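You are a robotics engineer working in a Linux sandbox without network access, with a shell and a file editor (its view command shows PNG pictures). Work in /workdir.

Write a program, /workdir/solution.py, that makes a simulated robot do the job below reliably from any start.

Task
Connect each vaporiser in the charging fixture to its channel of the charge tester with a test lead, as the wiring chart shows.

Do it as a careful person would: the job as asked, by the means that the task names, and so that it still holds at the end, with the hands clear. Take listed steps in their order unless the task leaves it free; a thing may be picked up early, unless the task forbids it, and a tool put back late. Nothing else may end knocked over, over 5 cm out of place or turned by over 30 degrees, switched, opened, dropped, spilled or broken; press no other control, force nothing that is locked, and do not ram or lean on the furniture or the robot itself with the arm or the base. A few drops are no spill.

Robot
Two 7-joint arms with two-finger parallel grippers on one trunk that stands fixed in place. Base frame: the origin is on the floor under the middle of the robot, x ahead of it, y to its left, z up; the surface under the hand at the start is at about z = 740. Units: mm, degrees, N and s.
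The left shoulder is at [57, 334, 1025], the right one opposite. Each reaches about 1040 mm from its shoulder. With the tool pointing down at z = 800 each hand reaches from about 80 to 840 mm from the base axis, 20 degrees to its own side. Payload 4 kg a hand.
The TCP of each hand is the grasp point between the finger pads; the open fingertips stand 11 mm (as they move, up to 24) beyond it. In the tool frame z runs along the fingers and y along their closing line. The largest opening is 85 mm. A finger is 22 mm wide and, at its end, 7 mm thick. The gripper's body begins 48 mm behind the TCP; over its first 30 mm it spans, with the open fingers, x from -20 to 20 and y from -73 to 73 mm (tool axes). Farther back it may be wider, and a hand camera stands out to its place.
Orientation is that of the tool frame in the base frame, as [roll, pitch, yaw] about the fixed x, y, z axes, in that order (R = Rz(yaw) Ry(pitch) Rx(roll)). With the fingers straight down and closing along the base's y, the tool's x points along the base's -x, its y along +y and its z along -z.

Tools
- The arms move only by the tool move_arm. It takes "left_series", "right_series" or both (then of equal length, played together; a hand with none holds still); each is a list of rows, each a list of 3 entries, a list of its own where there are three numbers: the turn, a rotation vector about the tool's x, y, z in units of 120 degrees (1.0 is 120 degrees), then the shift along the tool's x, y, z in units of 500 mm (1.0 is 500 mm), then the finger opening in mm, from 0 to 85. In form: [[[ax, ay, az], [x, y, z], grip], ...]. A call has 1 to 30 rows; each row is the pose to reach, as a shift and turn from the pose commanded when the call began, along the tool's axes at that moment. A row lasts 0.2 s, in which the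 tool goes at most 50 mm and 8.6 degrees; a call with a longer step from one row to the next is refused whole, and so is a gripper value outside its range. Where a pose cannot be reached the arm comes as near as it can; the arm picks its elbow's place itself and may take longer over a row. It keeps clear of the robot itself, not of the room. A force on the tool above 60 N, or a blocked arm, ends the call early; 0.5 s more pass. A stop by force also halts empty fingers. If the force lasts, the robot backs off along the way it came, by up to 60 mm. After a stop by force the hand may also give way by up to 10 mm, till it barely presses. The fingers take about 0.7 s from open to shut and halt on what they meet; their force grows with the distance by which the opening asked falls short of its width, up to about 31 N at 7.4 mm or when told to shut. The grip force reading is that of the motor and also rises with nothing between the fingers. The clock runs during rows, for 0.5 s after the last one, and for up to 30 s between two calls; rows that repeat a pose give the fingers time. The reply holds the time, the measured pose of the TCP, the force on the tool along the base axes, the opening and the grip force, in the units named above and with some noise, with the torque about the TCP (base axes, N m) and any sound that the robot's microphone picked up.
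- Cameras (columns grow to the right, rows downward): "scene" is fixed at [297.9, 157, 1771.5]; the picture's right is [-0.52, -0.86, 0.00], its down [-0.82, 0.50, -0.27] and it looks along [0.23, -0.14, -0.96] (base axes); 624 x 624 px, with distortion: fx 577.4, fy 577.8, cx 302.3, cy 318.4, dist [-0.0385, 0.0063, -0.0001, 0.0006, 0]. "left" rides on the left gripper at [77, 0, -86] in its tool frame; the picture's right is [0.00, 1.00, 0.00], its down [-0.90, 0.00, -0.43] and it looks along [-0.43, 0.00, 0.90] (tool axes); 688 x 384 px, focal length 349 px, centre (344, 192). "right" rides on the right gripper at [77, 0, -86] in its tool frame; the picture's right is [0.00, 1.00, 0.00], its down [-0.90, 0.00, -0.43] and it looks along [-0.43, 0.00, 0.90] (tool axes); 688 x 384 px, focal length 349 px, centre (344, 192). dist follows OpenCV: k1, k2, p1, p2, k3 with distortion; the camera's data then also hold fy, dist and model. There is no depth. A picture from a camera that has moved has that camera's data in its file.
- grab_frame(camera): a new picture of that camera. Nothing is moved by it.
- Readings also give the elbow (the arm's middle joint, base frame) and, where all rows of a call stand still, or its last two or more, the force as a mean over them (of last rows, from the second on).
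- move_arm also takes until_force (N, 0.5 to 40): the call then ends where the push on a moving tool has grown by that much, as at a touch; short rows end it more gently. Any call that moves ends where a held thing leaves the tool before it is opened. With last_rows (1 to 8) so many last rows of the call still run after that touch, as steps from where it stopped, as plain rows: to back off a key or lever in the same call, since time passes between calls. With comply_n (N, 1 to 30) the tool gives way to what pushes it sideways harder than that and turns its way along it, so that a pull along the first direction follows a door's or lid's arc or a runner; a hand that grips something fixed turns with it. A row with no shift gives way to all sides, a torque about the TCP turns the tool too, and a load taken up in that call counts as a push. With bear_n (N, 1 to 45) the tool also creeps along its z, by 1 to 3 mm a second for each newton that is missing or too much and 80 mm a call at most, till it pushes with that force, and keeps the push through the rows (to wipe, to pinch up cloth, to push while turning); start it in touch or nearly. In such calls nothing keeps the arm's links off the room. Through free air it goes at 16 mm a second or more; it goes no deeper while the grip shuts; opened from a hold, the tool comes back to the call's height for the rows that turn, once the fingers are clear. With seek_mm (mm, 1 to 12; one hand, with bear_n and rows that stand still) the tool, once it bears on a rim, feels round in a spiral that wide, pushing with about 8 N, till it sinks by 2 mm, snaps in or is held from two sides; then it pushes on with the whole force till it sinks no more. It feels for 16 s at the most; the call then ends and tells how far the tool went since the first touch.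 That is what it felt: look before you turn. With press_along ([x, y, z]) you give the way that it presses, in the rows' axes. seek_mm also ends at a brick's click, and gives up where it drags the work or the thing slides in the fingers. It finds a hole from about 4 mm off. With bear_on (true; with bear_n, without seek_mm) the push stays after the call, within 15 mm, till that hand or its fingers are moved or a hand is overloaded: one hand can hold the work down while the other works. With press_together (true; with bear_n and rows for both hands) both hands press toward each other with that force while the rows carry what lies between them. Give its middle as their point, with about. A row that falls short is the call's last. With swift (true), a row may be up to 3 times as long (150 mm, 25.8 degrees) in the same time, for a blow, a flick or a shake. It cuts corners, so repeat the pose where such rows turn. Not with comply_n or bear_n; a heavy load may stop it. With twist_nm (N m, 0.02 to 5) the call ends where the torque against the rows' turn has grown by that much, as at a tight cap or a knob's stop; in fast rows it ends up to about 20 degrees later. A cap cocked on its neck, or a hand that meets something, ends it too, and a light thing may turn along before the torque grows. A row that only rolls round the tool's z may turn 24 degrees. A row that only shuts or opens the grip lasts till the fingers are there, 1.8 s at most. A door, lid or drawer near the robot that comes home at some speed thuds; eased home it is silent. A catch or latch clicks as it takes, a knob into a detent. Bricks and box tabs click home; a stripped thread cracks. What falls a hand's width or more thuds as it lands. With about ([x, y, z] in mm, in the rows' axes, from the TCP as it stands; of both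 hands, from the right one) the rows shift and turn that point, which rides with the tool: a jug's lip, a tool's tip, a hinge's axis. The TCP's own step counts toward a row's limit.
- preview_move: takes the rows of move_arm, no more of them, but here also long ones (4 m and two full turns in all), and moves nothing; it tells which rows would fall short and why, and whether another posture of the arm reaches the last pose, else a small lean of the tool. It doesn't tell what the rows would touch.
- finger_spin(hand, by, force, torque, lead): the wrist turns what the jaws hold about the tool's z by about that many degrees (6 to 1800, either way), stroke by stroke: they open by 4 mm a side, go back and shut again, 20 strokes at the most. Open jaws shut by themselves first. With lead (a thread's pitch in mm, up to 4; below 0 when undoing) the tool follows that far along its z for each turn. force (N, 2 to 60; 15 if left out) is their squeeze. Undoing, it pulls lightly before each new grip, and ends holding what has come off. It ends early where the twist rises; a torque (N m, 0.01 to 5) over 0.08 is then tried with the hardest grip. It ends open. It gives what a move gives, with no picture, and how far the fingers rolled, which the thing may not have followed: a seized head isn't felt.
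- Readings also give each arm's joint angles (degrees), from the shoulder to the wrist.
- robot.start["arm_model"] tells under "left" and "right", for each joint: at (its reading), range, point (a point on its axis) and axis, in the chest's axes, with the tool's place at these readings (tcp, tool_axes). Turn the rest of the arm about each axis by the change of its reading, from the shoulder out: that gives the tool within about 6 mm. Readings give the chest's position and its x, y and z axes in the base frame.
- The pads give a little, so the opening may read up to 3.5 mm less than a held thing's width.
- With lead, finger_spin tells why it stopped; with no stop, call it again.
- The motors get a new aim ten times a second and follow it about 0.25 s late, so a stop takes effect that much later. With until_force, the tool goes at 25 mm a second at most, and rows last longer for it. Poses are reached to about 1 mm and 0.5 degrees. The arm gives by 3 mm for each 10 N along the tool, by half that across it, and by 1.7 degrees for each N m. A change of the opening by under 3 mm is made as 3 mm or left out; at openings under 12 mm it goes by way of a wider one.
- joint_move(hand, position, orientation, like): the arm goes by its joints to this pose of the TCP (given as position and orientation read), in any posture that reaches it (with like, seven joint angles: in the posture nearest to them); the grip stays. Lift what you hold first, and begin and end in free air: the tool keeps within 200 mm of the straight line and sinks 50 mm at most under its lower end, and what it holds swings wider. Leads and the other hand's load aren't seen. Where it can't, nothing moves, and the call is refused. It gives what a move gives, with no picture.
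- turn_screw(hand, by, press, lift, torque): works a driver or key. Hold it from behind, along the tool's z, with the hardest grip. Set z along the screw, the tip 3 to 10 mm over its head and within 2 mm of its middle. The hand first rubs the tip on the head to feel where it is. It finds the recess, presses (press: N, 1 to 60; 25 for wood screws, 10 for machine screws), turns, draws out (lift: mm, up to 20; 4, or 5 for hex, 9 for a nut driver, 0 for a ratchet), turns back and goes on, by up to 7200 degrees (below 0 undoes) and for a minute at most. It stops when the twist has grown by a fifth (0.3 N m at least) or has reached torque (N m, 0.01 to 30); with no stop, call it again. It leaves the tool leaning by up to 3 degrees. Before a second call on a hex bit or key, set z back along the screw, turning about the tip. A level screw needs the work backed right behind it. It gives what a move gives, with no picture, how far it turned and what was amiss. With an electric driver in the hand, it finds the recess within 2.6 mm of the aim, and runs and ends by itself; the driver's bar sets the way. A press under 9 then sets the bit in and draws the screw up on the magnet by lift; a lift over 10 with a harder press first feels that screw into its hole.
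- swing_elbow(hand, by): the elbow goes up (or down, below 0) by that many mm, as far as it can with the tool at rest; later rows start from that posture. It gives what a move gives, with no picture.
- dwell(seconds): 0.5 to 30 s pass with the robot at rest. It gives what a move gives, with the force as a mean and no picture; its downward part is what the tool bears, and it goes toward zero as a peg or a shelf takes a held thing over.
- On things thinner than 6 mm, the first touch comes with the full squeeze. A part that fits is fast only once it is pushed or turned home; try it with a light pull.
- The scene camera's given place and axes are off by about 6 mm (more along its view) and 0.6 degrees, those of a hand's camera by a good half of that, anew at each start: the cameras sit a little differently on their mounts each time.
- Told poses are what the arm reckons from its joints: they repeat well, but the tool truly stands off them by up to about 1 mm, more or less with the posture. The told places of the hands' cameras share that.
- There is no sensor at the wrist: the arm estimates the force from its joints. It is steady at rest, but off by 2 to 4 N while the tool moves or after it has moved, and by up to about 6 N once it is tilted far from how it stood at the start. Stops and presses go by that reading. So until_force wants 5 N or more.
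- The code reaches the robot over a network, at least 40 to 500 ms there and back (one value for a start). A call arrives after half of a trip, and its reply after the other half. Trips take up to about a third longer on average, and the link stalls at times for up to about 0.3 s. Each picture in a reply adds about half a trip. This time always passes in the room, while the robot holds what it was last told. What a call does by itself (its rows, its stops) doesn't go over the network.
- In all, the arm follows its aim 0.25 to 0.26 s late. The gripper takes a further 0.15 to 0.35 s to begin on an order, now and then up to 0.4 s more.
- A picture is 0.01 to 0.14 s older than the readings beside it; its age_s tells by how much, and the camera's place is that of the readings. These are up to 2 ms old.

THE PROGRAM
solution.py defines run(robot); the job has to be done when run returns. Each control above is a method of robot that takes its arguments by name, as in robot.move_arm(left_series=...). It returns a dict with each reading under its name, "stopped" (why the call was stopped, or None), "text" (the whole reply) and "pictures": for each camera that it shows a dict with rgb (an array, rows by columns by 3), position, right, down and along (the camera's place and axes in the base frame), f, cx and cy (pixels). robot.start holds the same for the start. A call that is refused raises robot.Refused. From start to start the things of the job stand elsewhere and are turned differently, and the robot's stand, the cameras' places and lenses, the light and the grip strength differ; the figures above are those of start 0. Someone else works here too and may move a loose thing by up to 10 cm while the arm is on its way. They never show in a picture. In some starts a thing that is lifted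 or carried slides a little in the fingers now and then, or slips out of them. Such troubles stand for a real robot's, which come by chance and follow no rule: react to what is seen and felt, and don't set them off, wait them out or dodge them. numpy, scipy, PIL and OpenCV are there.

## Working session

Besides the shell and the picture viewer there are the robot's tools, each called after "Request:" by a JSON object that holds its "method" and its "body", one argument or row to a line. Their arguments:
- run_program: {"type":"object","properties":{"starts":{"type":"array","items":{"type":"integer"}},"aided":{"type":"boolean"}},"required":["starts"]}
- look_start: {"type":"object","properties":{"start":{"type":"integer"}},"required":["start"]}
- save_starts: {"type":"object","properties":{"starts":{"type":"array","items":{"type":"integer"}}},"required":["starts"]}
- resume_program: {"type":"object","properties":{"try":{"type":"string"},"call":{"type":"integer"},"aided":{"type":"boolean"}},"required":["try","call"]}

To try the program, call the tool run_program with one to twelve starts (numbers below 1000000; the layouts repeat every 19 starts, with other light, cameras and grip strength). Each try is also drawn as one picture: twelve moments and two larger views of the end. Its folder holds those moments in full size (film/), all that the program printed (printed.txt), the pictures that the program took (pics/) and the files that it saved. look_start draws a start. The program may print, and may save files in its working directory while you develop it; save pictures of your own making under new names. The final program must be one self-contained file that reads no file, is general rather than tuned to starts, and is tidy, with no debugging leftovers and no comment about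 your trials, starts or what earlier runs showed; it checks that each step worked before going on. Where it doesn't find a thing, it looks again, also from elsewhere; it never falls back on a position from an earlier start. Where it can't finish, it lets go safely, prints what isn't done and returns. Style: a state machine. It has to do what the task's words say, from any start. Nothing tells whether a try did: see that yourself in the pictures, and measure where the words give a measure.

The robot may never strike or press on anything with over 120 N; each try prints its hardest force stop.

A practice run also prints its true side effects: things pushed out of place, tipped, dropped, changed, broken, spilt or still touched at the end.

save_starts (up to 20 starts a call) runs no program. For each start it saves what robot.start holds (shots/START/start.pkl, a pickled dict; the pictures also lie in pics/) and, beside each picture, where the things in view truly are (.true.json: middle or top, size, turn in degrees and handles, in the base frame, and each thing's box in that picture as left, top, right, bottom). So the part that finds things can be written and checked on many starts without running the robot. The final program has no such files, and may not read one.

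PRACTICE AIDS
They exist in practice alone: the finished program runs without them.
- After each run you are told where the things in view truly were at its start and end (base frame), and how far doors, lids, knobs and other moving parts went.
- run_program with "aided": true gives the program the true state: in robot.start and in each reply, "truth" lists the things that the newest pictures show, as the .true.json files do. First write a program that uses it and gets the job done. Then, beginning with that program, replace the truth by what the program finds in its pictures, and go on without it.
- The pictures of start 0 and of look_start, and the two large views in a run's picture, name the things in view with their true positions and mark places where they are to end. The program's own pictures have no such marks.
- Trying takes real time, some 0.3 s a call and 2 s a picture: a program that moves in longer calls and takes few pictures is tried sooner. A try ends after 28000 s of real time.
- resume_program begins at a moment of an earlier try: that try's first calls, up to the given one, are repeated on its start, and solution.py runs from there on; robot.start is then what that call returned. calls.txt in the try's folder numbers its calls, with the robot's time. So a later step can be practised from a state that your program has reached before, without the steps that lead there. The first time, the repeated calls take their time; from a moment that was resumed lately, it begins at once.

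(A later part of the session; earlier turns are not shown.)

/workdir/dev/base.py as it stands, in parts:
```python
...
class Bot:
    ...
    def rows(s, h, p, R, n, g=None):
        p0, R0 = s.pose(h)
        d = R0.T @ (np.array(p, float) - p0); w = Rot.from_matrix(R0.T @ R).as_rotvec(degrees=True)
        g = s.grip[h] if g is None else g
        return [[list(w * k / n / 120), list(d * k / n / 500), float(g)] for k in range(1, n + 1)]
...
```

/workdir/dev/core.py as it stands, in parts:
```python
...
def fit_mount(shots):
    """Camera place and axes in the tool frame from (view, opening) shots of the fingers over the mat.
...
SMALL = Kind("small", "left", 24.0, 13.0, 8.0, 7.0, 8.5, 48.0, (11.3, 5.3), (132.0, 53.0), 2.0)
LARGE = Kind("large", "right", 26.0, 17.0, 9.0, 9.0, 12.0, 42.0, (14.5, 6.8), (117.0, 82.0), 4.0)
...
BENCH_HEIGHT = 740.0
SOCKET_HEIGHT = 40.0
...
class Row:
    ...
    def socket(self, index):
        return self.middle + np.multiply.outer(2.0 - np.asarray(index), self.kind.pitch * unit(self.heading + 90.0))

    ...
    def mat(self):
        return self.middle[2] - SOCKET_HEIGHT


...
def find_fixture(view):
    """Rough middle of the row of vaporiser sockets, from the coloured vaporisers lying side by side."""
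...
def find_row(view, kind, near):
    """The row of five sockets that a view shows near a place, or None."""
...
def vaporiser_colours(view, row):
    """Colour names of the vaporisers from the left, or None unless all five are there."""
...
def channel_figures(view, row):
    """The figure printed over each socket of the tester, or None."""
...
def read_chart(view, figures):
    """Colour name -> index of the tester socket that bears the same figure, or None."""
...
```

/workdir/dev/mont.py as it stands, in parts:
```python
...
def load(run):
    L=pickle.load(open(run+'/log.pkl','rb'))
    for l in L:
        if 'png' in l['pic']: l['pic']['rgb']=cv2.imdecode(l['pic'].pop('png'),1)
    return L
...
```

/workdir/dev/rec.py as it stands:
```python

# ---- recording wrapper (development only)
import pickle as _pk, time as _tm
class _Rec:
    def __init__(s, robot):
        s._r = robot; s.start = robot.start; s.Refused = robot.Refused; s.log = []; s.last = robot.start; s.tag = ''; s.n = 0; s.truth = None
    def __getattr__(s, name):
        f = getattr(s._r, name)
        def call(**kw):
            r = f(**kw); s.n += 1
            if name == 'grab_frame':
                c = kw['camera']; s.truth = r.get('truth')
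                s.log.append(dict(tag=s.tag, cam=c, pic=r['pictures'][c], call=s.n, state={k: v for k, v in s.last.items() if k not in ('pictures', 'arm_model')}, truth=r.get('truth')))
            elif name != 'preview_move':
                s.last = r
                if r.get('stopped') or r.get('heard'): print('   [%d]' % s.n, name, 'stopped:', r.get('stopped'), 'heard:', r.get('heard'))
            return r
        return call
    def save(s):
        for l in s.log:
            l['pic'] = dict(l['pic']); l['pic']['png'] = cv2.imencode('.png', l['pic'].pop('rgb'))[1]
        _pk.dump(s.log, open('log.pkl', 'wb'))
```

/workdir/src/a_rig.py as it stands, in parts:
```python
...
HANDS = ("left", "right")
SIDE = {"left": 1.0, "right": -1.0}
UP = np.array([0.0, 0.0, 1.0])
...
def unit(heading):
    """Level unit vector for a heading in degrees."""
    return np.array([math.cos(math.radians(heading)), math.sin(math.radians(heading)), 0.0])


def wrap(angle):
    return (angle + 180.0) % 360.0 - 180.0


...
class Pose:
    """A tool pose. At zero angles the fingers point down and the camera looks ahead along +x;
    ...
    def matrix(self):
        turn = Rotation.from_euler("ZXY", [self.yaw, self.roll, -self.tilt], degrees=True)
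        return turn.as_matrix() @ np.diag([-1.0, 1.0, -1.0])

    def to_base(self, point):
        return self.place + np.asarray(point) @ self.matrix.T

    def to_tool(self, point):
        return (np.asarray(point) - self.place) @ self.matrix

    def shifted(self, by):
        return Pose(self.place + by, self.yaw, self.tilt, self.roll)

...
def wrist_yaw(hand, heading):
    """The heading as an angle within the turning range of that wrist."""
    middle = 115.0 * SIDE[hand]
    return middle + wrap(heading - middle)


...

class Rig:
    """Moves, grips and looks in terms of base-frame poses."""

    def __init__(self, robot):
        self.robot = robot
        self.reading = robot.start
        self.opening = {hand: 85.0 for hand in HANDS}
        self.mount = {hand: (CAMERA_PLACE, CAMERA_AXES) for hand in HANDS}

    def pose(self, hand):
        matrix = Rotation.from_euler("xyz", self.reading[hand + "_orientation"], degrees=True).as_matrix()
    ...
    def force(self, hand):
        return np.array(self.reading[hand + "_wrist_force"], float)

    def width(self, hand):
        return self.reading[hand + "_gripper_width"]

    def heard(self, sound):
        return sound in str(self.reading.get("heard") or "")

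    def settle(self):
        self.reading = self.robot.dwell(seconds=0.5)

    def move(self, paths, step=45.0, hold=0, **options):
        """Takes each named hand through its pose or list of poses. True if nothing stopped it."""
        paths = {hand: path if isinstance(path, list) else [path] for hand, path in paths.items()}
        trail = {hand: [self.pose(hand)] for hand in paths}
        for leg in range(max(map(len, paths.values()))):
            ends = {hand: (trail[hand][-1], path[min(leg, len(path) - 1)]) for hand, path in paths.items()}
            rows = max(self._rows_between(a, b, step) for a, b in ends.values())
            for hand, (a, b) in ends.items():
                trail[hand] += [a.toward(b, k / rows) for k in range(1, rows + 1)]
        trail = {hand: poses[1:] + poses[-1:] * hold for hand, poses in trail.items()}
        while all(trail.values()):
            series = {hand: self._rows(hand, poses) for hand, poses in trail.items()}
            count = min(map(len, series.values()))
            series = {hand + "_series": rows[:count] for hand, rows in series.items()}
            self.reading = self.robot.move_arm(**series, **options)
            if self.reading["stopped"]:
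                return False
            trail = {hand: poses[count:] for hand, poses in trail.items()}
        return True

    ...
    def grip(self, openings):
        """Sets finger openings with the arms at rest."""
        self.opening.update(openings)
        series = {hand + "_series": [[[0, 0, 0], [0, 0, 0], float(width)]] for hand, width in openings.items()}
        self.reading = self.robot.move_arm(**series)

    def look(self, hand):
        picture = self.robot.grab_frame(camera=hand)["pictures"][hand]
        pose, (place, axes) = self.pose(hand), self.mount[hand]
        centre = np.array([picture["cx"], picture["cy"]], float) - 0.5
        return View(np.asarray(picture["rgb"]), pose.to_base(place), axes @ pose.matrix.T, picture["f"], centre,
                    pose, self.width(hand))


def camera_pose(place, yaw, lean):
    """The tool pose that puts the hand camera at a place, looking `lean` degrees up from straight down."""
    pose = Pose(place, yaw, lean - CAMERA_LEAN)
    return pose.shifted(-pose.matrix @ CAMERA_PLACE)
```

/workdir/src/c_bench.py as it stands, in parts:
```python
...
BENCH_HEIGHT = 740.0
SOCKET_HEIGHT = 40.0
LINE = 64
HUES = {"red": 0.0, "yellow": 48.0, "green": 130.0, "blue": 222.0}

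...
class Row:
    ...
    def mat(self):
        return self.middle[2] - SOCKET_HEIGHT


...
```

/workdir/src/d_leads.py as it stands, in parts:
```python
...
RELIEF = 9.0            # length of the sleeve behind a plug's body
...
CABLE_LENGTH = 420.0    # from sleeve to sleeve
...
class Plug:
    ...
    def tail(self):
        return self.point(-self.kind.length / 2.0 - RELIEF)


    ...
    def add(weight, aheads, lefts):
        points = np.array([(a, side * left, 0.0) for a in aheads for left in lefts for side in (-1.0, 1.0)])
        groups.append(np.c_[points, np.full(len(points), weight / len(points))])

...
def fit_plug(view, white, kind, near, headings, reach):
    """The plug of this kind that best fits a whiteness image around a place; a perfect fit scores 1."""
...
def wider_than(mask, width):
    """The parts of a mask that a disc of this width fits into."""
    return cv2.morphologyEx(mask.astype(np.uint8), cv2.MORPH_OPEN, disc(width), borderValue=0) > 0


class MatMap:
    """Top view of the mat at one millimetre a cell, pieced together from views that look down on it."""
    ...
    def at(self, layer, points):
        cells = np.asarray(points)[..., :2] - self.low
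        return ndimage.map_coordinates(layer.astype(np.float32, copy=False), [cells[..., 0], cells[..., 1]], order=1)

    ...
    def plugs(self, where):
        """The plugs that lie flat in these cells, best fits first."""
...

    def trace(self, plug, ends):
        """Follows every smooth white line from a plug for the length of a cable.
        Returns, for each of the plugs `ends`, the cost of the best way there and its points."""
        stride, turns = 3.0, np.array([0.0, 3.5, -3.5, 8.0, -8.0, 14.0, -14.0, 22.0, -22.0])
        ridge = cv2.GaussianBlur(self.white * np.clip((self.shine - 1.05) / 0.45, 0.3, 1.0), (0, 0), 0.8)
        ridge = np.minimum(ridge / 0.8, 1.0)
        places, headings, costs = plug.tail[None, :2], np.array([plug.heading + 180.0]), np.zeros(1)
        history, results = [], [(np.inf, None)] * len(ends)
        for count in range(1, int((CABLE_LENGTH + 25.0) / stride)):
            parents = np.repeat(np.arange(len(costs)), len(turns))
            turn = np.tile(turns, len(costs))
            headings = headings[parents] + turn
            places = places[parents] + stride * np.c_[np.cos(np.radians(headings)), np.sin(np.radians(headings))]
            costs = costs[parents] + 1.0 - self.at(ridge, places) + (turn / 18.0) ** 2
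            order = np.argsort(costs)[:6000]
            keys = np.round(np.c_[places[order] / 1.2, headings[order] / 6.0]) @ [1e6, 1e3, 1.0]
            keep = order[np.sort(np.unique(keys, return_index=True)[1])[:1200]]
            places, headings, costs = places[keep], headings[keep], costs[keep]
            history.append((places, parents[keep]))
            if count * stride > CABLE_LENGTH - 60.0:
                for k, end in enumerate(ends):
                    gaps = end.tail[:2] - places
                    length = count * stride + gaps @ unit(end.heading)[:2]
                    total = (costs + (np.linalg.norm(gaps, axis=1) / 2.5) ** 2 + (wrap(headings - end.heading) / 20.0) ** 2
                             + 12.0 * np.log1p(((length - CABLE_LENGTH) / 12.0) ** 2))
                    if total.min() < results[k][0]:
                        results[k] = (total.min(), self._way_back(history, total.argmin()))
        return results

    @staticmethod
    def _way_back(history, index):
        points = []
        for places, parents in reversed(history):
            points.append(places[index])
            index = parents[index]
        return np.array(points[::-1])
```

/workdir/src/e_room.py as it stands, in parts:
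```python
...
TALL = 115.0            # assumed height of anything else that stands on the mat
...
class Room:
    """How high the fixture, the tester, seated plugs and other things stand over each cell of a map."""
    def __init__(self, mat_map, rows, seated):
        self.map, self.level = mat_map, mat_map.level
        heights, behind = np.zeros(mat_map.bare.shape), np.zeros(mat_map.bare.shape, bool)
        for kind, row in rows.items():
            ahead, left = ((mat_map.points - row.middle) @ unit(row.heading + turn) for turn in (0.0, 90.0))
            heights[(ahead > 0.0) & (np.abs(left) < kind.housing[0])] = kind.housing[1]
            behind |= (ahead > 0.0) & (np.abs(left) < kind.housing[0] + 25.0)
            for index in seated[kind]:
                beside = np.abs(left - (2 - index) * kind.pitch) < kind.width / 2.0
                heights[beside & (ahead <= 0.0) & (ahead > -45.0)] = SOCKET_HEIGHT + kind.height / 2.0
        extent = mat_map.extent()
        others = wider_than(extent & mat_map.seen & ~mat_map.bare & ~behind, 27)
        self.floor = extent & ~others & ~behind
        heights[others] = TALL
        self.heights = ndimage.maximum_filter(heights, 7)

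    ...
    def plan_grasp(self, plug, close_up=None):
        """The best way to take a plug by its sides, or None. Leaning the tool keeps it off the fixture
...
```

View /workdir/v/a.png

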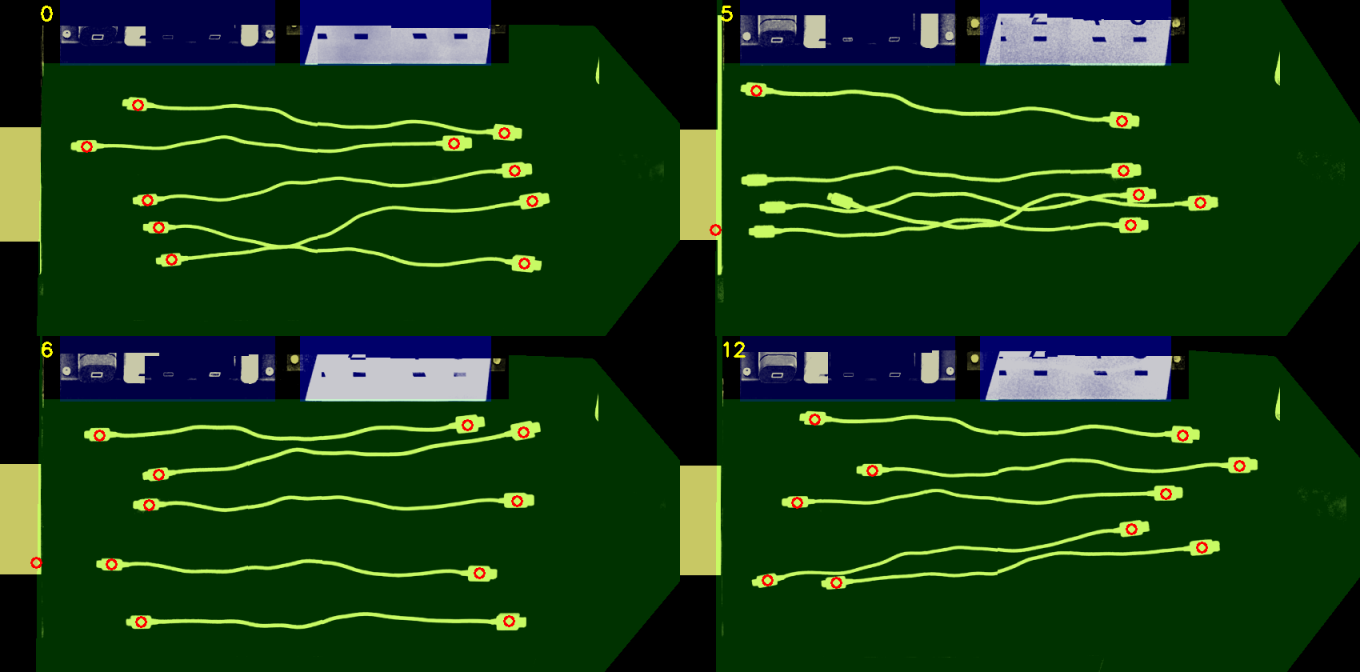

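```bash
cd /workdir; python3 - <<'E'
p='src/e_room.py'; s=open(p).read()
s=s.replace('''        others = wider_than(extent & mat_map.seen & ~mat_map.bare & ~behind, 27)
        self.floor = extent & ~others & ~behind
        heights[others] = TALL
''','''        others = wider_than(mat_map.seen & ~mat_map.bare & ~behind, 27)
        self.floor = ndimage.minimum_filter(extent & ~others, 9) & ~behind
        heights[others & ndimage.minimum_filter(extent, 21)] = TALL
''')
open(p,'w').write(s)

p='src/a_rig.py'; s=open(p).read()
s=s.replace('''class Rig:
    """Moves, grips and looks in terms of base-frame poses."""
''','''REST = np.array([430.0, 190.0, 1085.0])
REST_JOINTS = [5.0, 15.0, -27.0, 82.0, 7.0, 84.0, 150.0]


class Rig:
    """Moves, grips and looks in terms of base-frame poses."""
''')
s=s.replace('''        """Takes each named hand through its pose or list of poses. True if nothing stopped it."""''','''        """Takes each named hand through its pose or list of poses. True if all of them got there."""''')
s=s.replace('''            if self.reading["stopped"]:
                return False
''','''            if self.reading["stopped"] or not all(self.is_at(hand, poses[count - 1]) for hand, poses in trail.items()):
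                return False
''')
s=s.replace('''    @staticmethod
    def _rows_between''','''    def is_at(self, hand, pose):
        now = self.pose(hand)
        turn = Rotation.from_matrix(now.matrix.T @ pose.matrix).magnitude()
        return np.linalg.norm(now.place - pose.place) < 15.0 and math.degrees(turn) < 6.0

    def trim(self, poses):
        """Takes out what is left of the miss after a longer move."""
        for _ in range(2):
            off = {hand: pose for hand, pose in poses.items() if np.abs(self.pose(hand).place - pose.place).max() > 0.35}
            if off:
                self.move(off)

    def rest(self, hand):
        """Brings a raised hand to its resting place, with the arm in its usual posture."""
        place = REST * [1.0, SIDE[hand], 1.0]
        try:
            self.reading = self.robot.joint_move(hand=hand, position=place.tolist(), orientation=[180.0, 0.0, 180.0],
                                                 like=REST_JOINTS)
        except self.robot.Refused:
            self.move({hand: Pose(place)})

    def contorted(self, hand):
        joints = self.reading[hand + "_joint angles"]
        return abs(joints[2]) > 85.0 or abs(joints[4]) > 100.0 or joints[5] < 0.0

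    @staticmethod
    def _rows_between''')
open(p,'w').write(s)
E
cat > src/f_job.py <<'E'


# ---------------------------------------------------------------- pairing plugs

NO_MATCH = 60.0
SPAN = CABLE_LENGTH + 2.0 * RELIEF + (SMALL.length + LARGE.length) / 2.0     # between the plugs of a taut lead


@dataclass
class Lead:
    """The plugs taken to be on one cable, by kind; one of them may not have been found."""
    plugs: dict
    sure: bool = False


def pair_plugs(mat_map, plugs, strangers):
    """Sorts plugs into leads by following their cables. `strangers` lists pairs of places known not to be joined."""
    smalls, larges = ([plug for plug in plugs if plug.kind is kind] for kind in KINDS)
    costs = np.full((len(plugs), len(plugs)), NO_MATCH)
    for i, small in enumerate(smalls):
        for j, (large, cost) in enumerate(zip(larges, mat_map.trace(small, larges))):
            if not any(np.abs(pair - [small.place, large.place]).max() < 12.0 for pair in strangers):
                costs[i, j] = min(cost, NO_MATCH)
    best = optimize.linear_sum_assignment(costs)
    leads = []
    for i, j in zip(*best):
        if costs[i, j] < NO_MATCH:
            others = costs.copy()
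            others[i, j] = NO_MATCH
            margin = others[optimize.linear_sum_assignment(others)].sum() - costs[best].sum()
            leads.append(Lead({SMALL: smalls[i], LARGE: larges[j]}, margin > 30.0))
    paired = [id(plug) for lead in leads for plug in lead.plugs.values()]
    return leads + [Lead({plug.kind: plug}) for plug in plugs if id(plug) not in paired]


# ---------------------------------------------------------------- the job

@dataclass
class Hold:
    """A plug between the fingers: how it was taken, and where its middle is in the tool frame."""
    grasp: Grasp
    inside: np.ndarray

    def pose(self, place, heading):
        """The tool pose that holds the plug level at a place."""
        pose = Pose(place, wrist_yaw(self.grasp.plug.kind.hand, heading), self.grasp.pose.tilt)
        return pose.shifted(-pose.matrix @ self.inside)


class Job:
    """The state machine. Each state is a method that returns the next one."""

    def __init__(self, robot):
        self.rig = Rig(robot)
        self.rough = None           # rough middle of the vaporiser sockets
        self.rows = {}              # kind -> Row
        self.colours = self.figures = None
        self.links = []             # what the chart asks for: kind -> socket index
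        self.seated = {kind: set() for kind in KINDS}
        self.room = self.lead = self.link = None
        self.grasps, self.holds = {}, {}
        self.strangers = []
        self.surveys = 0
        self.trouble = None

    def work(self):
        state = self.begin
        while state is not None:
            state = state()

    def fail(self, trouble):
        self.trouble = trouble
        return self.finish

    @property
    def level(self):
        return np.mean([row.mat for row in self.rows.values()]) if len(self.rows) == 2 else BENCH_HEIGHT

    @property
    def open_links(self):
        return [link for link in self.links if any(index not in self.seated[kind] for kind, index in link.items())]

    # ---- finding things

    def begin(self):
        for hand in HANDS:
            self.rig.rest(hand)
        return self.find_bench

    def find_bench(self):
        for x, y in ((300, 170), (300, 350), (330, -20), (420, 170), (420, 380), (260, 60)):
            self.rig.move({"left": camera_pose([x, y, 1110.0], 0.0, 46.0),
                           "right": camera_pose([300.0, min(y - 380.0, -190.0), 1110.0], 0.0, 46.0)}, hold=1)
            self.rough = find_fixture(self.rig.look("left"))
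            if self.rough is not None:
                self.rough[1] -= SMALL.pitch / 2.0
                return self.calibrate
        return self.fail("the charging fixture wasn't found")

    def survey_poses(self, shift=(0.0, 0.0)):
        """Pairs of poses from which the hand cameras look straight down on the mat, from its left to its right."""
        x, y = (self.rows[SMALL].middle if self.rows else self.rough)[:2] + shift
        return [{"left": camera_pose([x - 150.0, y + left, self.level + 210.0], 90.0, 0.0),
                 "right": camera_pose([x - 150.0, y + right, self.level + 210.0], -90.0, 0.0)}
                for left, right in ((160.0, -290.0), (30.0, -420.0), (-100.0, -550.0))]

    def calibrate(self):
        """Finds how each hand camera sits from where it sees its own fingers."""
        todo = list(HANDS)
        for poses in self.survey_poses()[1:] + self.survey_poses((-40.0, -40.0)):
            self.rig.move(poses)
            shots = {hand: [] for hand in todo}
            for opening in (30.0, 85.0):
                self.rig.grip(dict.fromkeys(todo, opening))
                for hand in todo:
                    shots[hand].append((self.rig.look(hand), opening))
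            for hand in shots:
                mount = fit_mount(shots[hand])
                if mount is not None:
                    self.rig.mount[hand] = mount
                    todo.remove(hand)
            if not todo:
                return self.find_sockets
        return self.fail("the hand cameras couldn't be calibrated")

    def find_sockets(self):
        near = {SMALL: self.rough, LARGE: self.rough - [0.0, 285.0, 0.0]}
        for back, aside in ((130.0, 0.0), (130.0, 0.0), (145.0, 20.0), (125.0, -25.0), (160.0, -50.0), (150.0, 60.0)):
            places = {kind: near[kind] + [-back, aside, 150.0] for kind in KINDS}
            self.rig.move({kind.hand: camera_pose(places[kind], 0.0, 45.0) for kind in KINDS}, hold=1)
            self.rig.settle()
            for kind in (kind for kind in KINDS if kind not in self.rows):
                view = self.rig.look(kind.hand)
                row = find_row(view, kind, near[kind])
                if row is None:
                    continue
                centred, near[kind] = np.linalg.norm(row.middle - near[kind]) < 20.0, row.middle
                if kind is SMALL:
                    marks = self.colours = vaporiser_colours(view, row)
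                else:
                    marks = self.figures = channel_figures(view, row)
                if centred and marks is not None:
                    self.rows[kind] = row
            if len(self.rows) == 2:
                return self.read_wiring
        return self.fail("the sockets weren't found")

    def read_wiring(self):
        x, y = self.rows[LARGE].middle[:2]
        for back, aside, lean in ((120, 105, 68), (120, 55, 72), (120, 165, 72), (150, 105, 62), (90, 0, 66), (150, 200, 76)):
            place = np.array([x - back, y + aside, self.level + 320.0])
            self.rig.move({"right": camera_pose(place, 0.0, lean), "left": Pose([430.0, place[1] + 330.0, 1030.0])}, hold=1)
            wiring = read_chart(self.rig.look("right"), self.figures)
            if wiring is not None:
                # From the inside out, so that the loops keep off the plugs that still lie on the mat.
                self.links = [{SMALL: index, LARGE: wiring[name]} for index, name in enumerate(self.colours)][::-1]
                self.rig.move({"right": Pose([430.0, y - 100.0, 1030.0])})
                return self.survey
        return self.fail("the wiring chart couldn't be read")

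    def raise_hands(self):
        """Lifts the hands above everything on the bench."""
        poses = {hand: self.rig.pose(hand) for hand in HANDS}
        self.rig.move({hand: pose.shifted(max(self.level + 150.0 - pose.place[2], 0.0) * UP) for hand, pose in poses.items()})

    def survey(self):
        """Maps the mat and picks the lead to deal with next."""
        if not self.open_links:
            return self.inspect
        self.surveys += 1
        if self.surveys > 24:
            return self.fail("no lead could be taken and plugged in")
        self.raise_hands()
        for hand in filter(self.rig.contorted, HANDS):
            self.rig.rest(hand)
        self.rig.opening = dict.fromkeys(HANDS, 85.0)
        views = []
        for poses in self.survey_poses():
            self.rig.move(poses, hold=1)
            views += [self.rig.look(hand) for hand in HANDS]
        middle = np.round(self.rows[SMALL].middle[:2])
        mat_map = MatMap(views, middle - [345.0, 680.0], middle + [80.0, 210.0], self.level)
        self.room = Room(mat_map, self.rows, self.seated)
        leads = pair_plugs(mat_map, mat_map.plugs(self.room.floor), self.strangers)
        choices = []
        for lead in leads:
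            grasps = {kind: self.room.plan_grasp(plug) for kind, plug in lead.plugs.items()}
            grasps = {kind: grasp for kind, grasp in grasps.items() if grasp is not None}
            if len(grasps) == 2:
                gap = min(middle[0] - plug.place[0] for plug in lead.plugs.values())
                choices.append((gap + sum(grasp.cost for grasp in grasps.values()), lead, grasps))
        if not choices:
            return self.survey
        _, self.lead, self.grasps = min(choices, key=lambda choice: choice[0])
        self.link = self.open_links[0]
        return self.pick

    # ---- handling a lead

    def pick(self):
        """Looks at the chosen plugs again from close above, and takes them."""
        rig = self.rig
        rig.opening.update({kind.hand: 50.0 for kind in self.grasps})
        above = {kind.hand: grasp.pose.shifted(70.0 * UP) for kind, grasp in self.grasps.items()}
        if not rig.move({hand: [pose.shifted(50.0 * UP), pose] for hand, pose in above.items()}, hold=1):
            return self.survey
        for kind, grasp in self.grasps.items():
            plug, place = grasp.plug, np.round(grasp.plug.place[:2])
            close_up = MatMap([rig.look(kind.hand)], place - 45.0, place + 45.0, self.level)
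            plug = fit_plug(close_up.views[0], close_up.whites[0], kind, plug.place, plug.heading + np.arange(-8, 9, 4), 4.0)
            self.grasps[kind] = self.room.plan_grasp(plug, close_up) if plug.score > 0.6 else None
            if self.grasps[kind] is None:
                return self.survey
        poses = {kind.hand: grasp.pose for kind, grasp in self.grasps.items()}
        rig.grip({kind.hand: grasp.opening for kind, grasp in self.grasps.items()})
        rig.move({hand: pose.shifted(45.0 * UP) for hand, pose in poses.items()})
        if not rig.move(poses, step=5.0, until_force=7.0):
            return self.survey
        rig.trim(poses)
        rig.grip(dict.fromkeys(poses, 0.0))
        for kind, grasp in self.grasps.items():
            inside = rig.pose(kind.hand).to_tool(grasp.plug.place) * [1.0, 0.0, 1.0]
            self.holds[kind] = Hold(grasp, inside)
        return self.lift if self.gripping() else self.let_go

    def gripping(self):
        """Whether each hand that should hold a plug has just that between its fingers."""
        return all(abs(self.rig.width(kind.hand) - kind.width) < 1.2 for kind in self.holds)

    def let_go(self):
        self.rig.grip({kind.hand: hold.grasp.opening for kind, hold in self.holds.items()})
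        self.holds = {}
        return self.survey

    def lift(self):
        """Raises the lead and draws it clear of the sockets. If in doubt, a light tug shows that it is one lead."""
        rig, face = self.rig, self.rows[SMALL].middle[0]
        small, large = (self.holds[kind].grasp.plug.place for kind in KINDS)
        middle = (small + large) / 2.0
        middle[[0, 2]] = np.clip(middle[0], 340.0, face - 85.0), self.level + 45.0

        def stretched(span):
            return {kind.hand: hold.pose(middle + [0.0, SIDE[kind.hand] * span / 2.0, 0.0], 90.0 * SIDE[kind.hand])
                    for kind, hold in self.holds.items()}

        slack = stretched(SPAN - 45.0)
        rig.move({hand: [rig.pose(hand).shifted(25.0 * UP), pose] for hand, pose in slack.items()}, step=25.0)
        if not self.gripping():
            return self.lay_down
        if not self.lead.sure:
            rig.move(stretched(SPAN - 18.0))
            apart = rig.move(stretched(SPAN + 18.0), step=2.0, until_force=6.0)
            rig.move(slack)
            if apart:
                self.strangers.append(np.array([small, large]))
                return self.lay_down
        return self.carry

    def before_socket(self, kind, gap, up=0.0, left=0.0):
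        """The pose that holds a plug's nose so far before its socket."""
        row = self.rows[kind]
        place = row.socket(self.link[kind]) - (gap + kind.nose + kind.length / 2.0) * unit(row.heading)
        place[2] = self.level + SOCKET_HEIGHT + up
        return self.holds[kind].pose(place + left * unit(row.heading + 90.0), row.heading)

    def carry(self):
        poses = {kind.hand: self.before_socket(kind, 50.0, 50.0) for kind in KINDS}
        poses["right"].place[1] = min(poses["right"].place[1], poses["left"].place[1] - 200.0)
        arrived = self.rig.move({hand: [self.rig.pose(hand).shifted(45.0 * UP), pose] for hand, pose in poses.items()}, step=25.0)
        return self.insert if arrived and self.gripping() else self.lay_down

    def push_home(self, kind, up, left):
        """One straight push at a socket. True if the plug snapped in."""
        rig, hand = self.rig, kind.hand
        start = self.before_socket(kind, 5.0, up, left)
        rig.move({hand: start})
        rig.trim({hand: start})
        rig.move({hand: start.shifted(32.0 * unit(self.rows[kind].heading))}, step=2.0, until_force=28.0)
        return rig.heard("snap")

    def insert(self):
        rig, kind = self.rig, next(iter(self.holds))
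        rig.move({kind.hand: self.before_socket(kind, 12.0, 25.0)}, step=25.0)
        for up, left in ((0, 0), (2, 0), (-2, 0), (0, 2), (0, -2)):
            if not self.gripping():
                break
            if self.push_home(kind, up, left):
                return self.release
            rig.move({kind.hand: rig.pose(kind.hand).shifted(-8.0 * unit(self.rows[kind].heading))})
        return self.lay_down

    def release(self):
        rig, kind = self.rig, next(iter(self.holds))
        rig.grip({kind.hand: kind.width + 9.0})
        self.seated[kind].add(self.link[kind])
        del self.holds[kind]
        pose = rig.pose(kind.hand).shifted([-5.0, 0.0, 45.0])
        rig.move({kind.hand: [pose, pose.shifted([-40.0, 70.0 * SIDE[kind.hand], 70.0])]})
        return self.insert if self.holds else self.survey

    def lay_down(self):
        return self.fail("lay_down")

    def inspect(self):
        return self.finish

    def finish(self):
        self.rig.grip(dict.fromkeys(HANDS, 30.0))
        self.raise_hands()
        if self.trouble:
            print("Not done:", self.trouble)
        return None
E
python3 - <<'E'
p='/workdir/src/d_leads.py'; s=open(p).read()
a=s.index('    def trace(self, plug, ends):')
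s=s[:a]+'''    def trace(self, plug, ends):
        """Follows every smooth white line from a plug for the length of a cable.
        Returns, for each of the plugs `ends`, the cost of the best way there."""
        stride, turns = 3.0, np.array([0.0, 3.5, -3.5, 8.0, -8.0, 14.0, -14.0, 22.0, -22.0])
        ridge = cv2.GaussianBlur(self.white * np.clip((self.shine - 1.05) / 0.45, 0.3, 1.0), (0, 0), 0.8)
        ridge = np.minimum(ridge / 0.8, 1.0)
        places, headings, costs = plug.tail[None, :2], np.array([plug.heading + 180.0]), np.zeros(1)
        results = np.full(len(ends), np.inf)
        for count in range(1, int((CABLE_LENGTH + 25.0) / stride)):
            parents = np.repeat(np.arange(len(costs)), len(turns))
            turn = np.tile(turns, len(costs))
            headings = headings[parents] + turn
            places = places[parents] + stride * np.c_[np.cos(np.radians(headings)), np.sin(np.radians(headings))]
            costs = costs[parents] + 1.0 - self.at(ridge, places) + (turn / 18.0) ** 2
            order = np.argsort(costs)[:6000]
            keys = np.round(np.c_[places[order] / 1.2, headings[order] / 6.0]) @ [1e6, 1e3, 1.0]
            keep = order[np.sort(np.unique(keys, return_index=True)[1])[:1200]]
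            places, headings, costs = places[keep], headings[keep], costs[keep]
            if count * stride > CABLE_LENGTH - 60.0:
                for k, end in enumerate(ends):
                    gaps = end.tail[:2] - places
                    length = count * stride + gaps @ unit(end.heading)[:2]
                    total = (costs + (np.linalg.norm(gaps, axis=1) / 2.5) ** 2 + (wrap(headings - end.heading) / 20.0) ** 2
                             + 12.0 * np.log1p(((length - CABLE_LENGTH) / 12.0) ** 2))
                    results[k] = min(results[k], total.min())
        return results
'''
open(p,'w').write(s)
E
cat > dev/tail.py <<'E'

# ---- debug tail (development only)
def _f(a): return np.round(np.asarray(a, float), 1).tolist()
def _pp(p): return '%s y%.0f t%.0f r%.0f' % (_f(p.place), p.yaw, p.tilt, p.roll)
def _near(truth, name, place):
    c = [t for t in truth or [] if t['name'] == name]
    if not c: return None
    t = min(c, key=lambda t: np.linalg.norm(np.array(t['centre']) - place))
    return _f(np.array(t['centre']) - place), round(t['yaw'] + 90), t.get('tilt')
class _Job(Job):
    def work(s):
        R = s.rig.robot
        state = s.begin
        while state is not None:
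            R.tag = name = state.__name__
            t = _tm.time(); state = state()
            print('[%d] %.0fs %s -> %s' % (R.n, R.last['clock'], name, state and state.__name__), s.note(name), flush=True)
    def note(s, name):
        R = s.rig.robot
        if name == 'find_sockets': return [(_f(r.middle), round(r.heading, 1)) for r in s.rows.values()]
        if name == 'survey' and s.lead: return s.lead.sure, [(_pp(g.pose), g.opening, round(g.cost)) for g in s.grasps.values() if g]
        if name == 'pick': return [(g and (_pp(g.pose), g.opening, round(g.plug.score, 2))) for g in s.grasps.values()], [(_f(h.inside), s.rig.width(k.hand)) for k, h in s.holds.items()]
        if name in ('lift', 'carry'):
            out = []
            for k, h in s.holds.items():
                R.tag = 'dbg_' + name
                if _DBG and name == 'carry':
                    s.rig.look(k.hand); out.append(_near(R.truth, k.name + ' plug', s.rig.pose(k.hand).to_base(h.inside)))
                out.append(s.rig.width(k.hand))
            return out
        return ''
    def push_home(s, kind, up, left):
        ok = super().push_home(kind, up, left)
        p = s.rig.pose(kind.hand); c = p.to_base(s.holds[kind].inside) - s.rows[kind].socket(s.link[kind])
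        print('    push', kind.name, up, left, ok, 'plug-socket', _f(c), 'tilt %.1f' % p.tilt, _f(s.rig.force(kind.hand)))
        return ok
_pair = pair_plugs
def pair_plugs(m, plugs, strangers):
    leads = _pair(m, plugs, strangers)
    print('    leads', [([(int(p.place[0]), int(p.place[1]), round(p.score, 2)) for p in l.plugs.values()], l.sure) for l in leads])
    return leads
_move = Rig.move
def _mv(s, paths, *a, **k):
    ok = _move(s, paths, *a, **k)
    if not ok and not s.reading['stopped']: print('    SHORT', {h: (_pp(s.pose(h)), _pp(p[-1] if isinstance(p, list) else p), s.reading[h + '_joint angles']) for h, p in paths.items()}, s.reading['text'][-200:])
    return ok
Rig.move = _mv
def run(robot):
    R = _Rec(robot)
    try: _Job(R).work()
    finally: R.save()
E
sed -i "s/if r.get('stopped') or r.get('heard'): print.*/if (r.get('stopped') and 'until_force' not in kw) or (r.get('heard') and 'snap' not in str(r.get('heard'))): print('   [%d]' % s.n, name, 'stopped:', str(r.get('stopped'))[:90], 'heard:', r.get('heard'))/" dev/rec.py
cat > build <<'E'
#!/bin/bash
cd /workdir
if [ "$1" = final ]; then cat src/*.py > solution.py; else (cat src/*.py dev/rec.py; echo "_DBG=${1:-1}"; cat dev/tail.py) > solution.py; fi
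python3 -m py_compile solution.py && (python3 -m pyflakes solution.py 2>/dev/null | grep -v redefin; true)
E
chmod +x build; ./build 1; python3 -c "
import pickle;s=pickle.load(open('/workdir/shots/0/start.pkl','rb'));print(s.keys())"; python3 -c "
import sys; sys.path.insert(0,'dev'); from mont import load; L=load('runs/010_start0'); print([t for t in L[9]['truth'] if 'plug' in t['name']][:1])"
```

```text
dict_keys(['stopped', 'text', 'clock', 'left_position', 'left_orientation', 'left_wrist_force', 'left_torque', 'left_gripper_width', 'left_grasp_force', 'left_joint angles', 'left_elbow', 'right_position', 'right_orientation', 'right_wrist_force', 'right_torque', 'right_gripper_width', 'right_grasp_force', 'right_joint angles', 'right_elbow', 'chest position', 'chest axes', 'pictures', 'arm_model'])
[{'name': 'small plug', 'centre': [362.0, 185.0, 744.0], 'size': [13.0, 8.0, 40.0], 'yaw': 5.0, 'tilt': 90, 'foot_top_z': [740.0, 748.0]}]
```

Request:
{"method": "run_program", "body": {
  "starts": [0],
  "aided": true
}}

```text
start 0: the program ran to its end; ended at 287 s after 204 calls; force stops 0; side effects: none; picture: runs/012_start0/film.png
truly, at the start (base frame, mm): test lead middle [401.0, -39.0, 742.0]; small plug middle [362.0, 185.0, 744.0], turned 5.0 degrees; large plug middle [435.0, -266.0, 744.0], turned -171.0 degrees; test lead middle [374.0, -27.0, 743.0]; small plug middle [403.0, 200.0, 744.0], turned 0.0 degrees; large plug middle [357.0, -256.0, 744.0], turned 174.0 degrees; test lead middle [454.0, -14.0, 742.0]; small plug middle [437.0, 214.0, 744.0], turned 4.0 degrees; large plug middle [473.0, -244.0, 744.0], turned -176.0 degrees; test lead middle [505.0, 62.0, 742.0]; small plug middle [504.0, 291.0, 744.0],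 turned 0.0 degrees; large plug middle [506.0, -169.0, 744.0], turned -180.0 degrees; test lead middle [538.0, -1.0, 742.0]; small plug middle [556.0, 227.0, 744.0], turned -5.0 degrees; large plug middle [519.0, -231.0, 744.0], turned 175.0 degrees; pink vaporiser middle [592.0, -365.0, 795.0], turned -96.0 degrees
truly, at the end (base frame, mm): test lead middle [506.0, 143.0, 762.0]; small plug middle [594.0, 238.0, 780.0], turned -91.0 degrees; large plug middle [594.0, -11.0, 780.0], turned -90.0 degrees; test lead middle [517.0, 108.0, 771.0]; small plug middle [594.0, 286.0, 780.0], turned -89.0 degrees; large plug middle [594.0, -53.0, 780.0], turned -90.0 degrees; test lead middle [510.0, 25.0, 766.0]; small plug middle [594.0, 190.0, 780.0], turned -90.0 degrees; large plug middle [594.0, -137.0, 780.0], turned -90.0 degrees; test lead middle [509.0, -18.0, 758.0]; small plug middle [594.0, 142.0, 780.0], turned -90.0 degrees; large plug middle [594.0, -179.0, 780.0], turned -90.0 degrees; test lead middle [499.0, -5.0, 756.0]; small plug middle [594.0, 94.0, 780.0], turned -92.0 degrees; large plug middle [594.0, -95.0, 780.0], turned -90.0 degrees; folded work shirt middle [616.0, 558.0, 769.0], turned -89.0 degrees
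-239.9, 763.6] y-86 t0 r0', 27.0, np.float64(0.97))], [([-2.1, 0.0, 21.3], 13.2), ([-2.6, -0.0, 20.6], 16.8)])
[112] 153s lift -> carry [13.2, 16.8]
[113] 157s carry -> insert [([-1.0, -0.5, 1.0], 1, 92), 13.2, ([0.2, -0.3, 1.7], 0, 90), 17.1]
    push small 0 0 True plug-socket [-11.3, -0.2, -0.2] tilt -1.9 [-0.1, 0.5, -0.4]
[120] 165s insert -> release 
[122] 168s release -> insert 
    push large 0 0 True plug-socket [-13.4, -0.2, 0.7] tilt -1.8 [-1.1, -2.0, 0.8]
[126] 176s insert -> release 
[128] 178s release -> survey 
    leads [([(402, 201, np.float64(1.0)), (357, -255, np.float64(0.9))], np.False_), ([(361, 185, np.float64(0.98)), (435, -264, np.float64(0.96))], np.False_)]
[138] 188s survey -> pick (np.False_, [('[361.9, 183.2, 763.8] y95 t0 r0', 23.0, -1), ('[435.2, -260.9, 763.6] y-80 t0 r0', 27.0, -1)])
[147] 201s pick -> lift ([('[362.7, 183.5, 763.8] y94 t0 r0', 23.0, np.float64(0.97)), ('[435.0, -261.7, 763.6] y-81 t0 r0', 27.0, np.float64(0.94))], [([-2.4, -0.0, 21.4], 12.9), ([-4.5, 0.0, 20.6], 16.8)])
[151] 207s lift -> carry [12.9, 16.8]
[152] 210s carry -> insert [([-1.1, 0.0, 0.7], 1, 90), 13.2, ([-0.5, 0.1, 1.1], 0, 90), 17.1]
    push small 0 0 True plug-socket [-11.7, -0.3, -0.0] tilt -1.8 [-0.6, -0.6, 0.0]
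[158] 218s insert -> release 
[160] 221s release -> insert 
    push large 0 0 True plug-socket [-13.9, -0.2, 0.4] tilt -1.8 [-0.8, -0.9, -0.8]
[165] 229s insert -> release 
[167] 233s release -> survey 
    leads [([(410, 198, np.float64(1.0)), (358, -248, np.float64(0.99))], np.True_)]
[177] 243s survey -> pick (np.True_, [('[410.8, 196.6, 763.8] y114 t0 r0', 23.0, -1), ('[359.1, -245.0, 763.6] y-98 t0 r0', 27.0, -1)])
[184] 255s pick -> lift ([('[412.1, 198.0, 763.8] y114 t0 r0', 23.0, np.float64(0.99)), ('[358.6, -246.2, 763.6] y-96 t0 r0', 27.0, np.float64(0.95))], [([-2.2, 0.0, 21.4], 13.2), ([-4.0, 0.0, 20.6], 16.8)])
[185] 257s lift -> carry [13.2, 16.8]
[186] 260s carry -> insert [([-0.3, 0.1, 1.1], 1, 90), 13.2, ([-0.5, 0.2, 1.5], -1, 90), 17.1]
    push small 0 0 True plug-socket [-11.6, -0.1, -0.5] tilt -0.8 [-0.8, 0.0, 0.7]
[193] 269s insert -> release 
[195] 272s release -> insert 
    push large 0 0 True plug-socket [-13.2, -0.1, 0.5] tilt -1.6 [-1.2, -1.1, 0.2]
[200] 280s insert -> release 
[202] 284s release -> survey 
[202] 284s survey -> inspect (np.True_, [('[412.1, 198.0, 763.8] y114 t0 r0', 23.0, -1), ('[358.6, -246.2, 763.6] y-96 t0 r0', 27.0, -1)])
[202] 284s inspect -> finish 
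[204] 286s finish -> None
```

View /workdir/runs/012_start0/film.png

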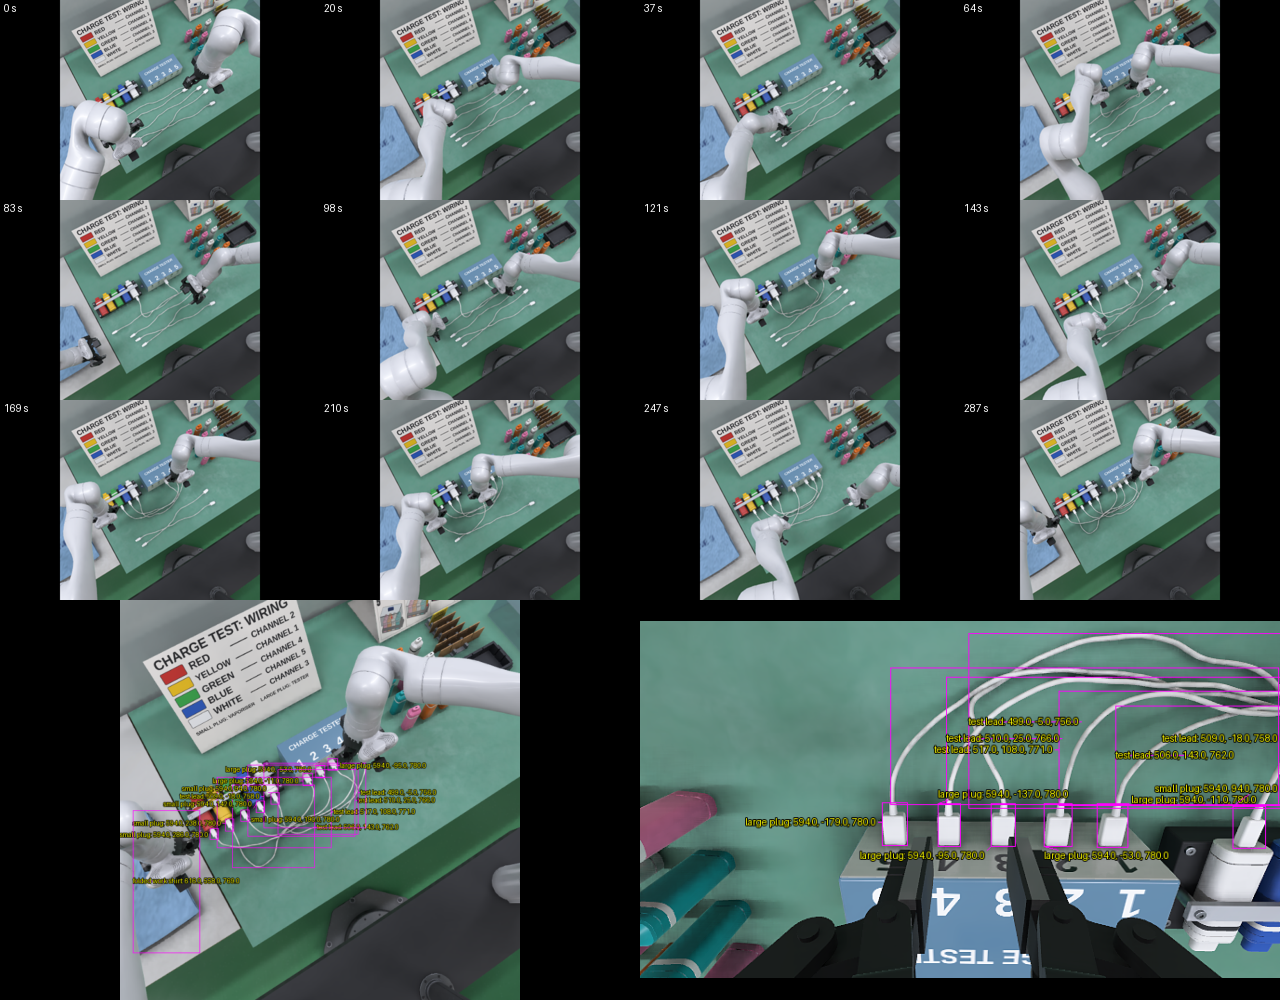

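```bash
cd /workdir; sed 's/np.float64//g; s/np\.//g' runs/012_start0/printed.txt | cut -c1-250 | head -32
```

```text
[2] 5s begin -> find_bench 
[4] 6s find_bench -> calibrate 
[11] 15s calibrate -> find_sockets 
[15] 21s find_sockets -> read_wiring [([606.2, 190.2, 779.2], (0.1)), ([607.3, -95.3, 778.3], (-0.2))]
[18] 27s read_wiring -> survey 
    leads [([(556, 227, (1.0)), (520, -230, (0.97))], True_), ([(401, 200, (1.0)), (357, -255, (0.89))], False_), ([(436, 214, (0.99)), (473, -243, (0.98))], True_), ([(504, 291, (0.99)), (507, -168, (0.99))], True_), ([(361, 184, (0.98)), (436, -265
[28] 37s survey -> pick (True_, [('[556.1, 225.4, 763.8] y85 t0 r0', 23.0, -1), ('[520.8, -226.8, 763.6] y-94 t0 r0', 27.0, -1)])
[37] 51s pick -> lift ([('[555.6, 225.7, 763.8] y86 t0 r0', 23.0, (0.97)), ('[520.5, -227.0, 763.6] y-95 t0 r0', 27.0, (0.98))], [([-2.0, 0.0, 21.3], 13.2), ([-4.0, -0.0, 20.7], 17.1)])
[38] 53s lift -> carry [13.2, 17.1]
[39] 56s carry -> insert [([1.1, 0.3, 0.5], 1, 88), 13.2, ([0.4, -0.0, 1.9], 0, 90), 17.1]
    push small 0 0 True plug-socket [-13.3, -0.2, 0.3] tilt -1.8 [-0.4, 0.4, -0.1]
[46] 64s insert -> release 
[48] 67s release -> insert 
    push large 0 0 True plug-socket [-13.8, 0.0, 0.4] tilt -0.9 [-2.7, -3.4, 1.1]
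[53] 75s insert -> release 
[55] 78s release -> survey 
    leads [([(401, 200, (1.0)), (357, -255, (0.88))], False_), ([(436, 214, (0.99)), (473, -243, (0.98))], True_), ([(504, 291, (0.99)), (507, -168, (0.98))], True_), ([(360, 184, (0.98)), (435, -265, (0.95))], False_)]
[65] 87s survey -> pick (True_, [('[504.3, 289.3, 763.8] y92 t0 r0', 23.0, -1), ('[507.5, -164.2, 763.6] y-90 t0 r0', 27.0, -1)])
[74] 101s pick -> lift ([('[503.7, 289.6, 763.8] y91 t0 r0', 23.0, (0.97)), ('[506.8, -164.9, 763.6] y-90 t0 r0', 27.0, (0.94))], [([-1.5, -0.0, 21.1], 12.9), ([-3.9, -0.0, 20.6], 16.8)])
[75] 102s lift -> carry [12.9, 16.8]
[76] 106s carry -> insert [([-0.2, 0.5, 1.2], 1, 90), 13.2, ([-1.0, -0.0, 0.4], -1, 90), 17.1]
    push small 0 0 True plug-socket [-11.9, -0.3, -0.3] tilt -0.5 [-1.1, 0.8, 0.1]
[83] 114s insert -> release 
[85] 117s release -> insert 
    push large 0 0 True plug-socket [-12.8, 0.0, 0.5] tilt -1.8 [-0.1, 0.8, 1.8]
[90] 125s insert -> release 
[92] 128s release -> survey 
    leads [([(402, 200, (1.0)), (357, -255, (0.9))], False_), ([(436, 214, (0.99)), (473, -243, (0.97))], True_), ([(361, 184, (0.98)), (436, -265, (0.95))], False_)]
[102] 138s survey -> pick (True_, [('[436.7, 212.7, 763.8] y95 t0 r0', 23.0, -1), ('[473.5, -239.8, 763.6] y-86 t0 r0', 27.0, -1)])
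[111] 152s pick -> lift ([('[437.2, 213.4, 763.8] y95 t0 r0', 23.0, (0.98)), ('[473.2, -239.9, 763.6] y-86 t0 r0', 27.0, (0.97))], [([-2.1, 0.0, 21.3], 13.2), ([-2.6, -0.0, 20.6], 16.8)])
[112] 153s lift -> carry [13.2, 16.8]
[113] 157s carry -> insert [([-1.0, -0.5, 1.0], 1, 92), 13.2, ([0.2, -0.3, 1.7], 0, 90), 17.1]
```

```bash
cd /workdir; python3 - <<'E'
p='src/c_bench.py'; s=open(p).read()
s=s.replace('''SOCKET_HEIGHT = 40.0
''','''SOCKET_HEIGHT = 40.0
SOCKET_SHADE = 1.3      # seen from above, a socket's dark opening appears this far below its axis
''')
s=s.replace("return self.middle[2] - SOCKET_HEIGHT","return self.middle[2] + SOCKET_SHADE - SOCKET_HEIGHT")
open(p,'w').write(s)
p='dev/tail.py'; s=open(p).read()
s=s.replace('''def _f(a):''','''import builtins as _b, re as _re
def print(*a, **k): _b.print(_re.sub(r'np\\.float\\d+\\(([^)]*)\\)', r'\\1', ' '.join(map(str, a))).replace('np.', '').replace("'", '').replace(', ', ','), flush=True)
def _f(a):''')
s=s.replace("if name == 'survey' and s.lead:","if name == 'survey' and s.lead and s.open_links:")
s=s.replace("    try: _Job(R).work()\n    finally: R.save()","    t = _tm.time()\n    try: _Job(R).work()\n    finally: R.save(); print('real', round(_tm.time() - t)); _b.print('.\\n' * 1600)")
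open(p,'w').write(s)
E
./build 1
```

```text
(no output)
```

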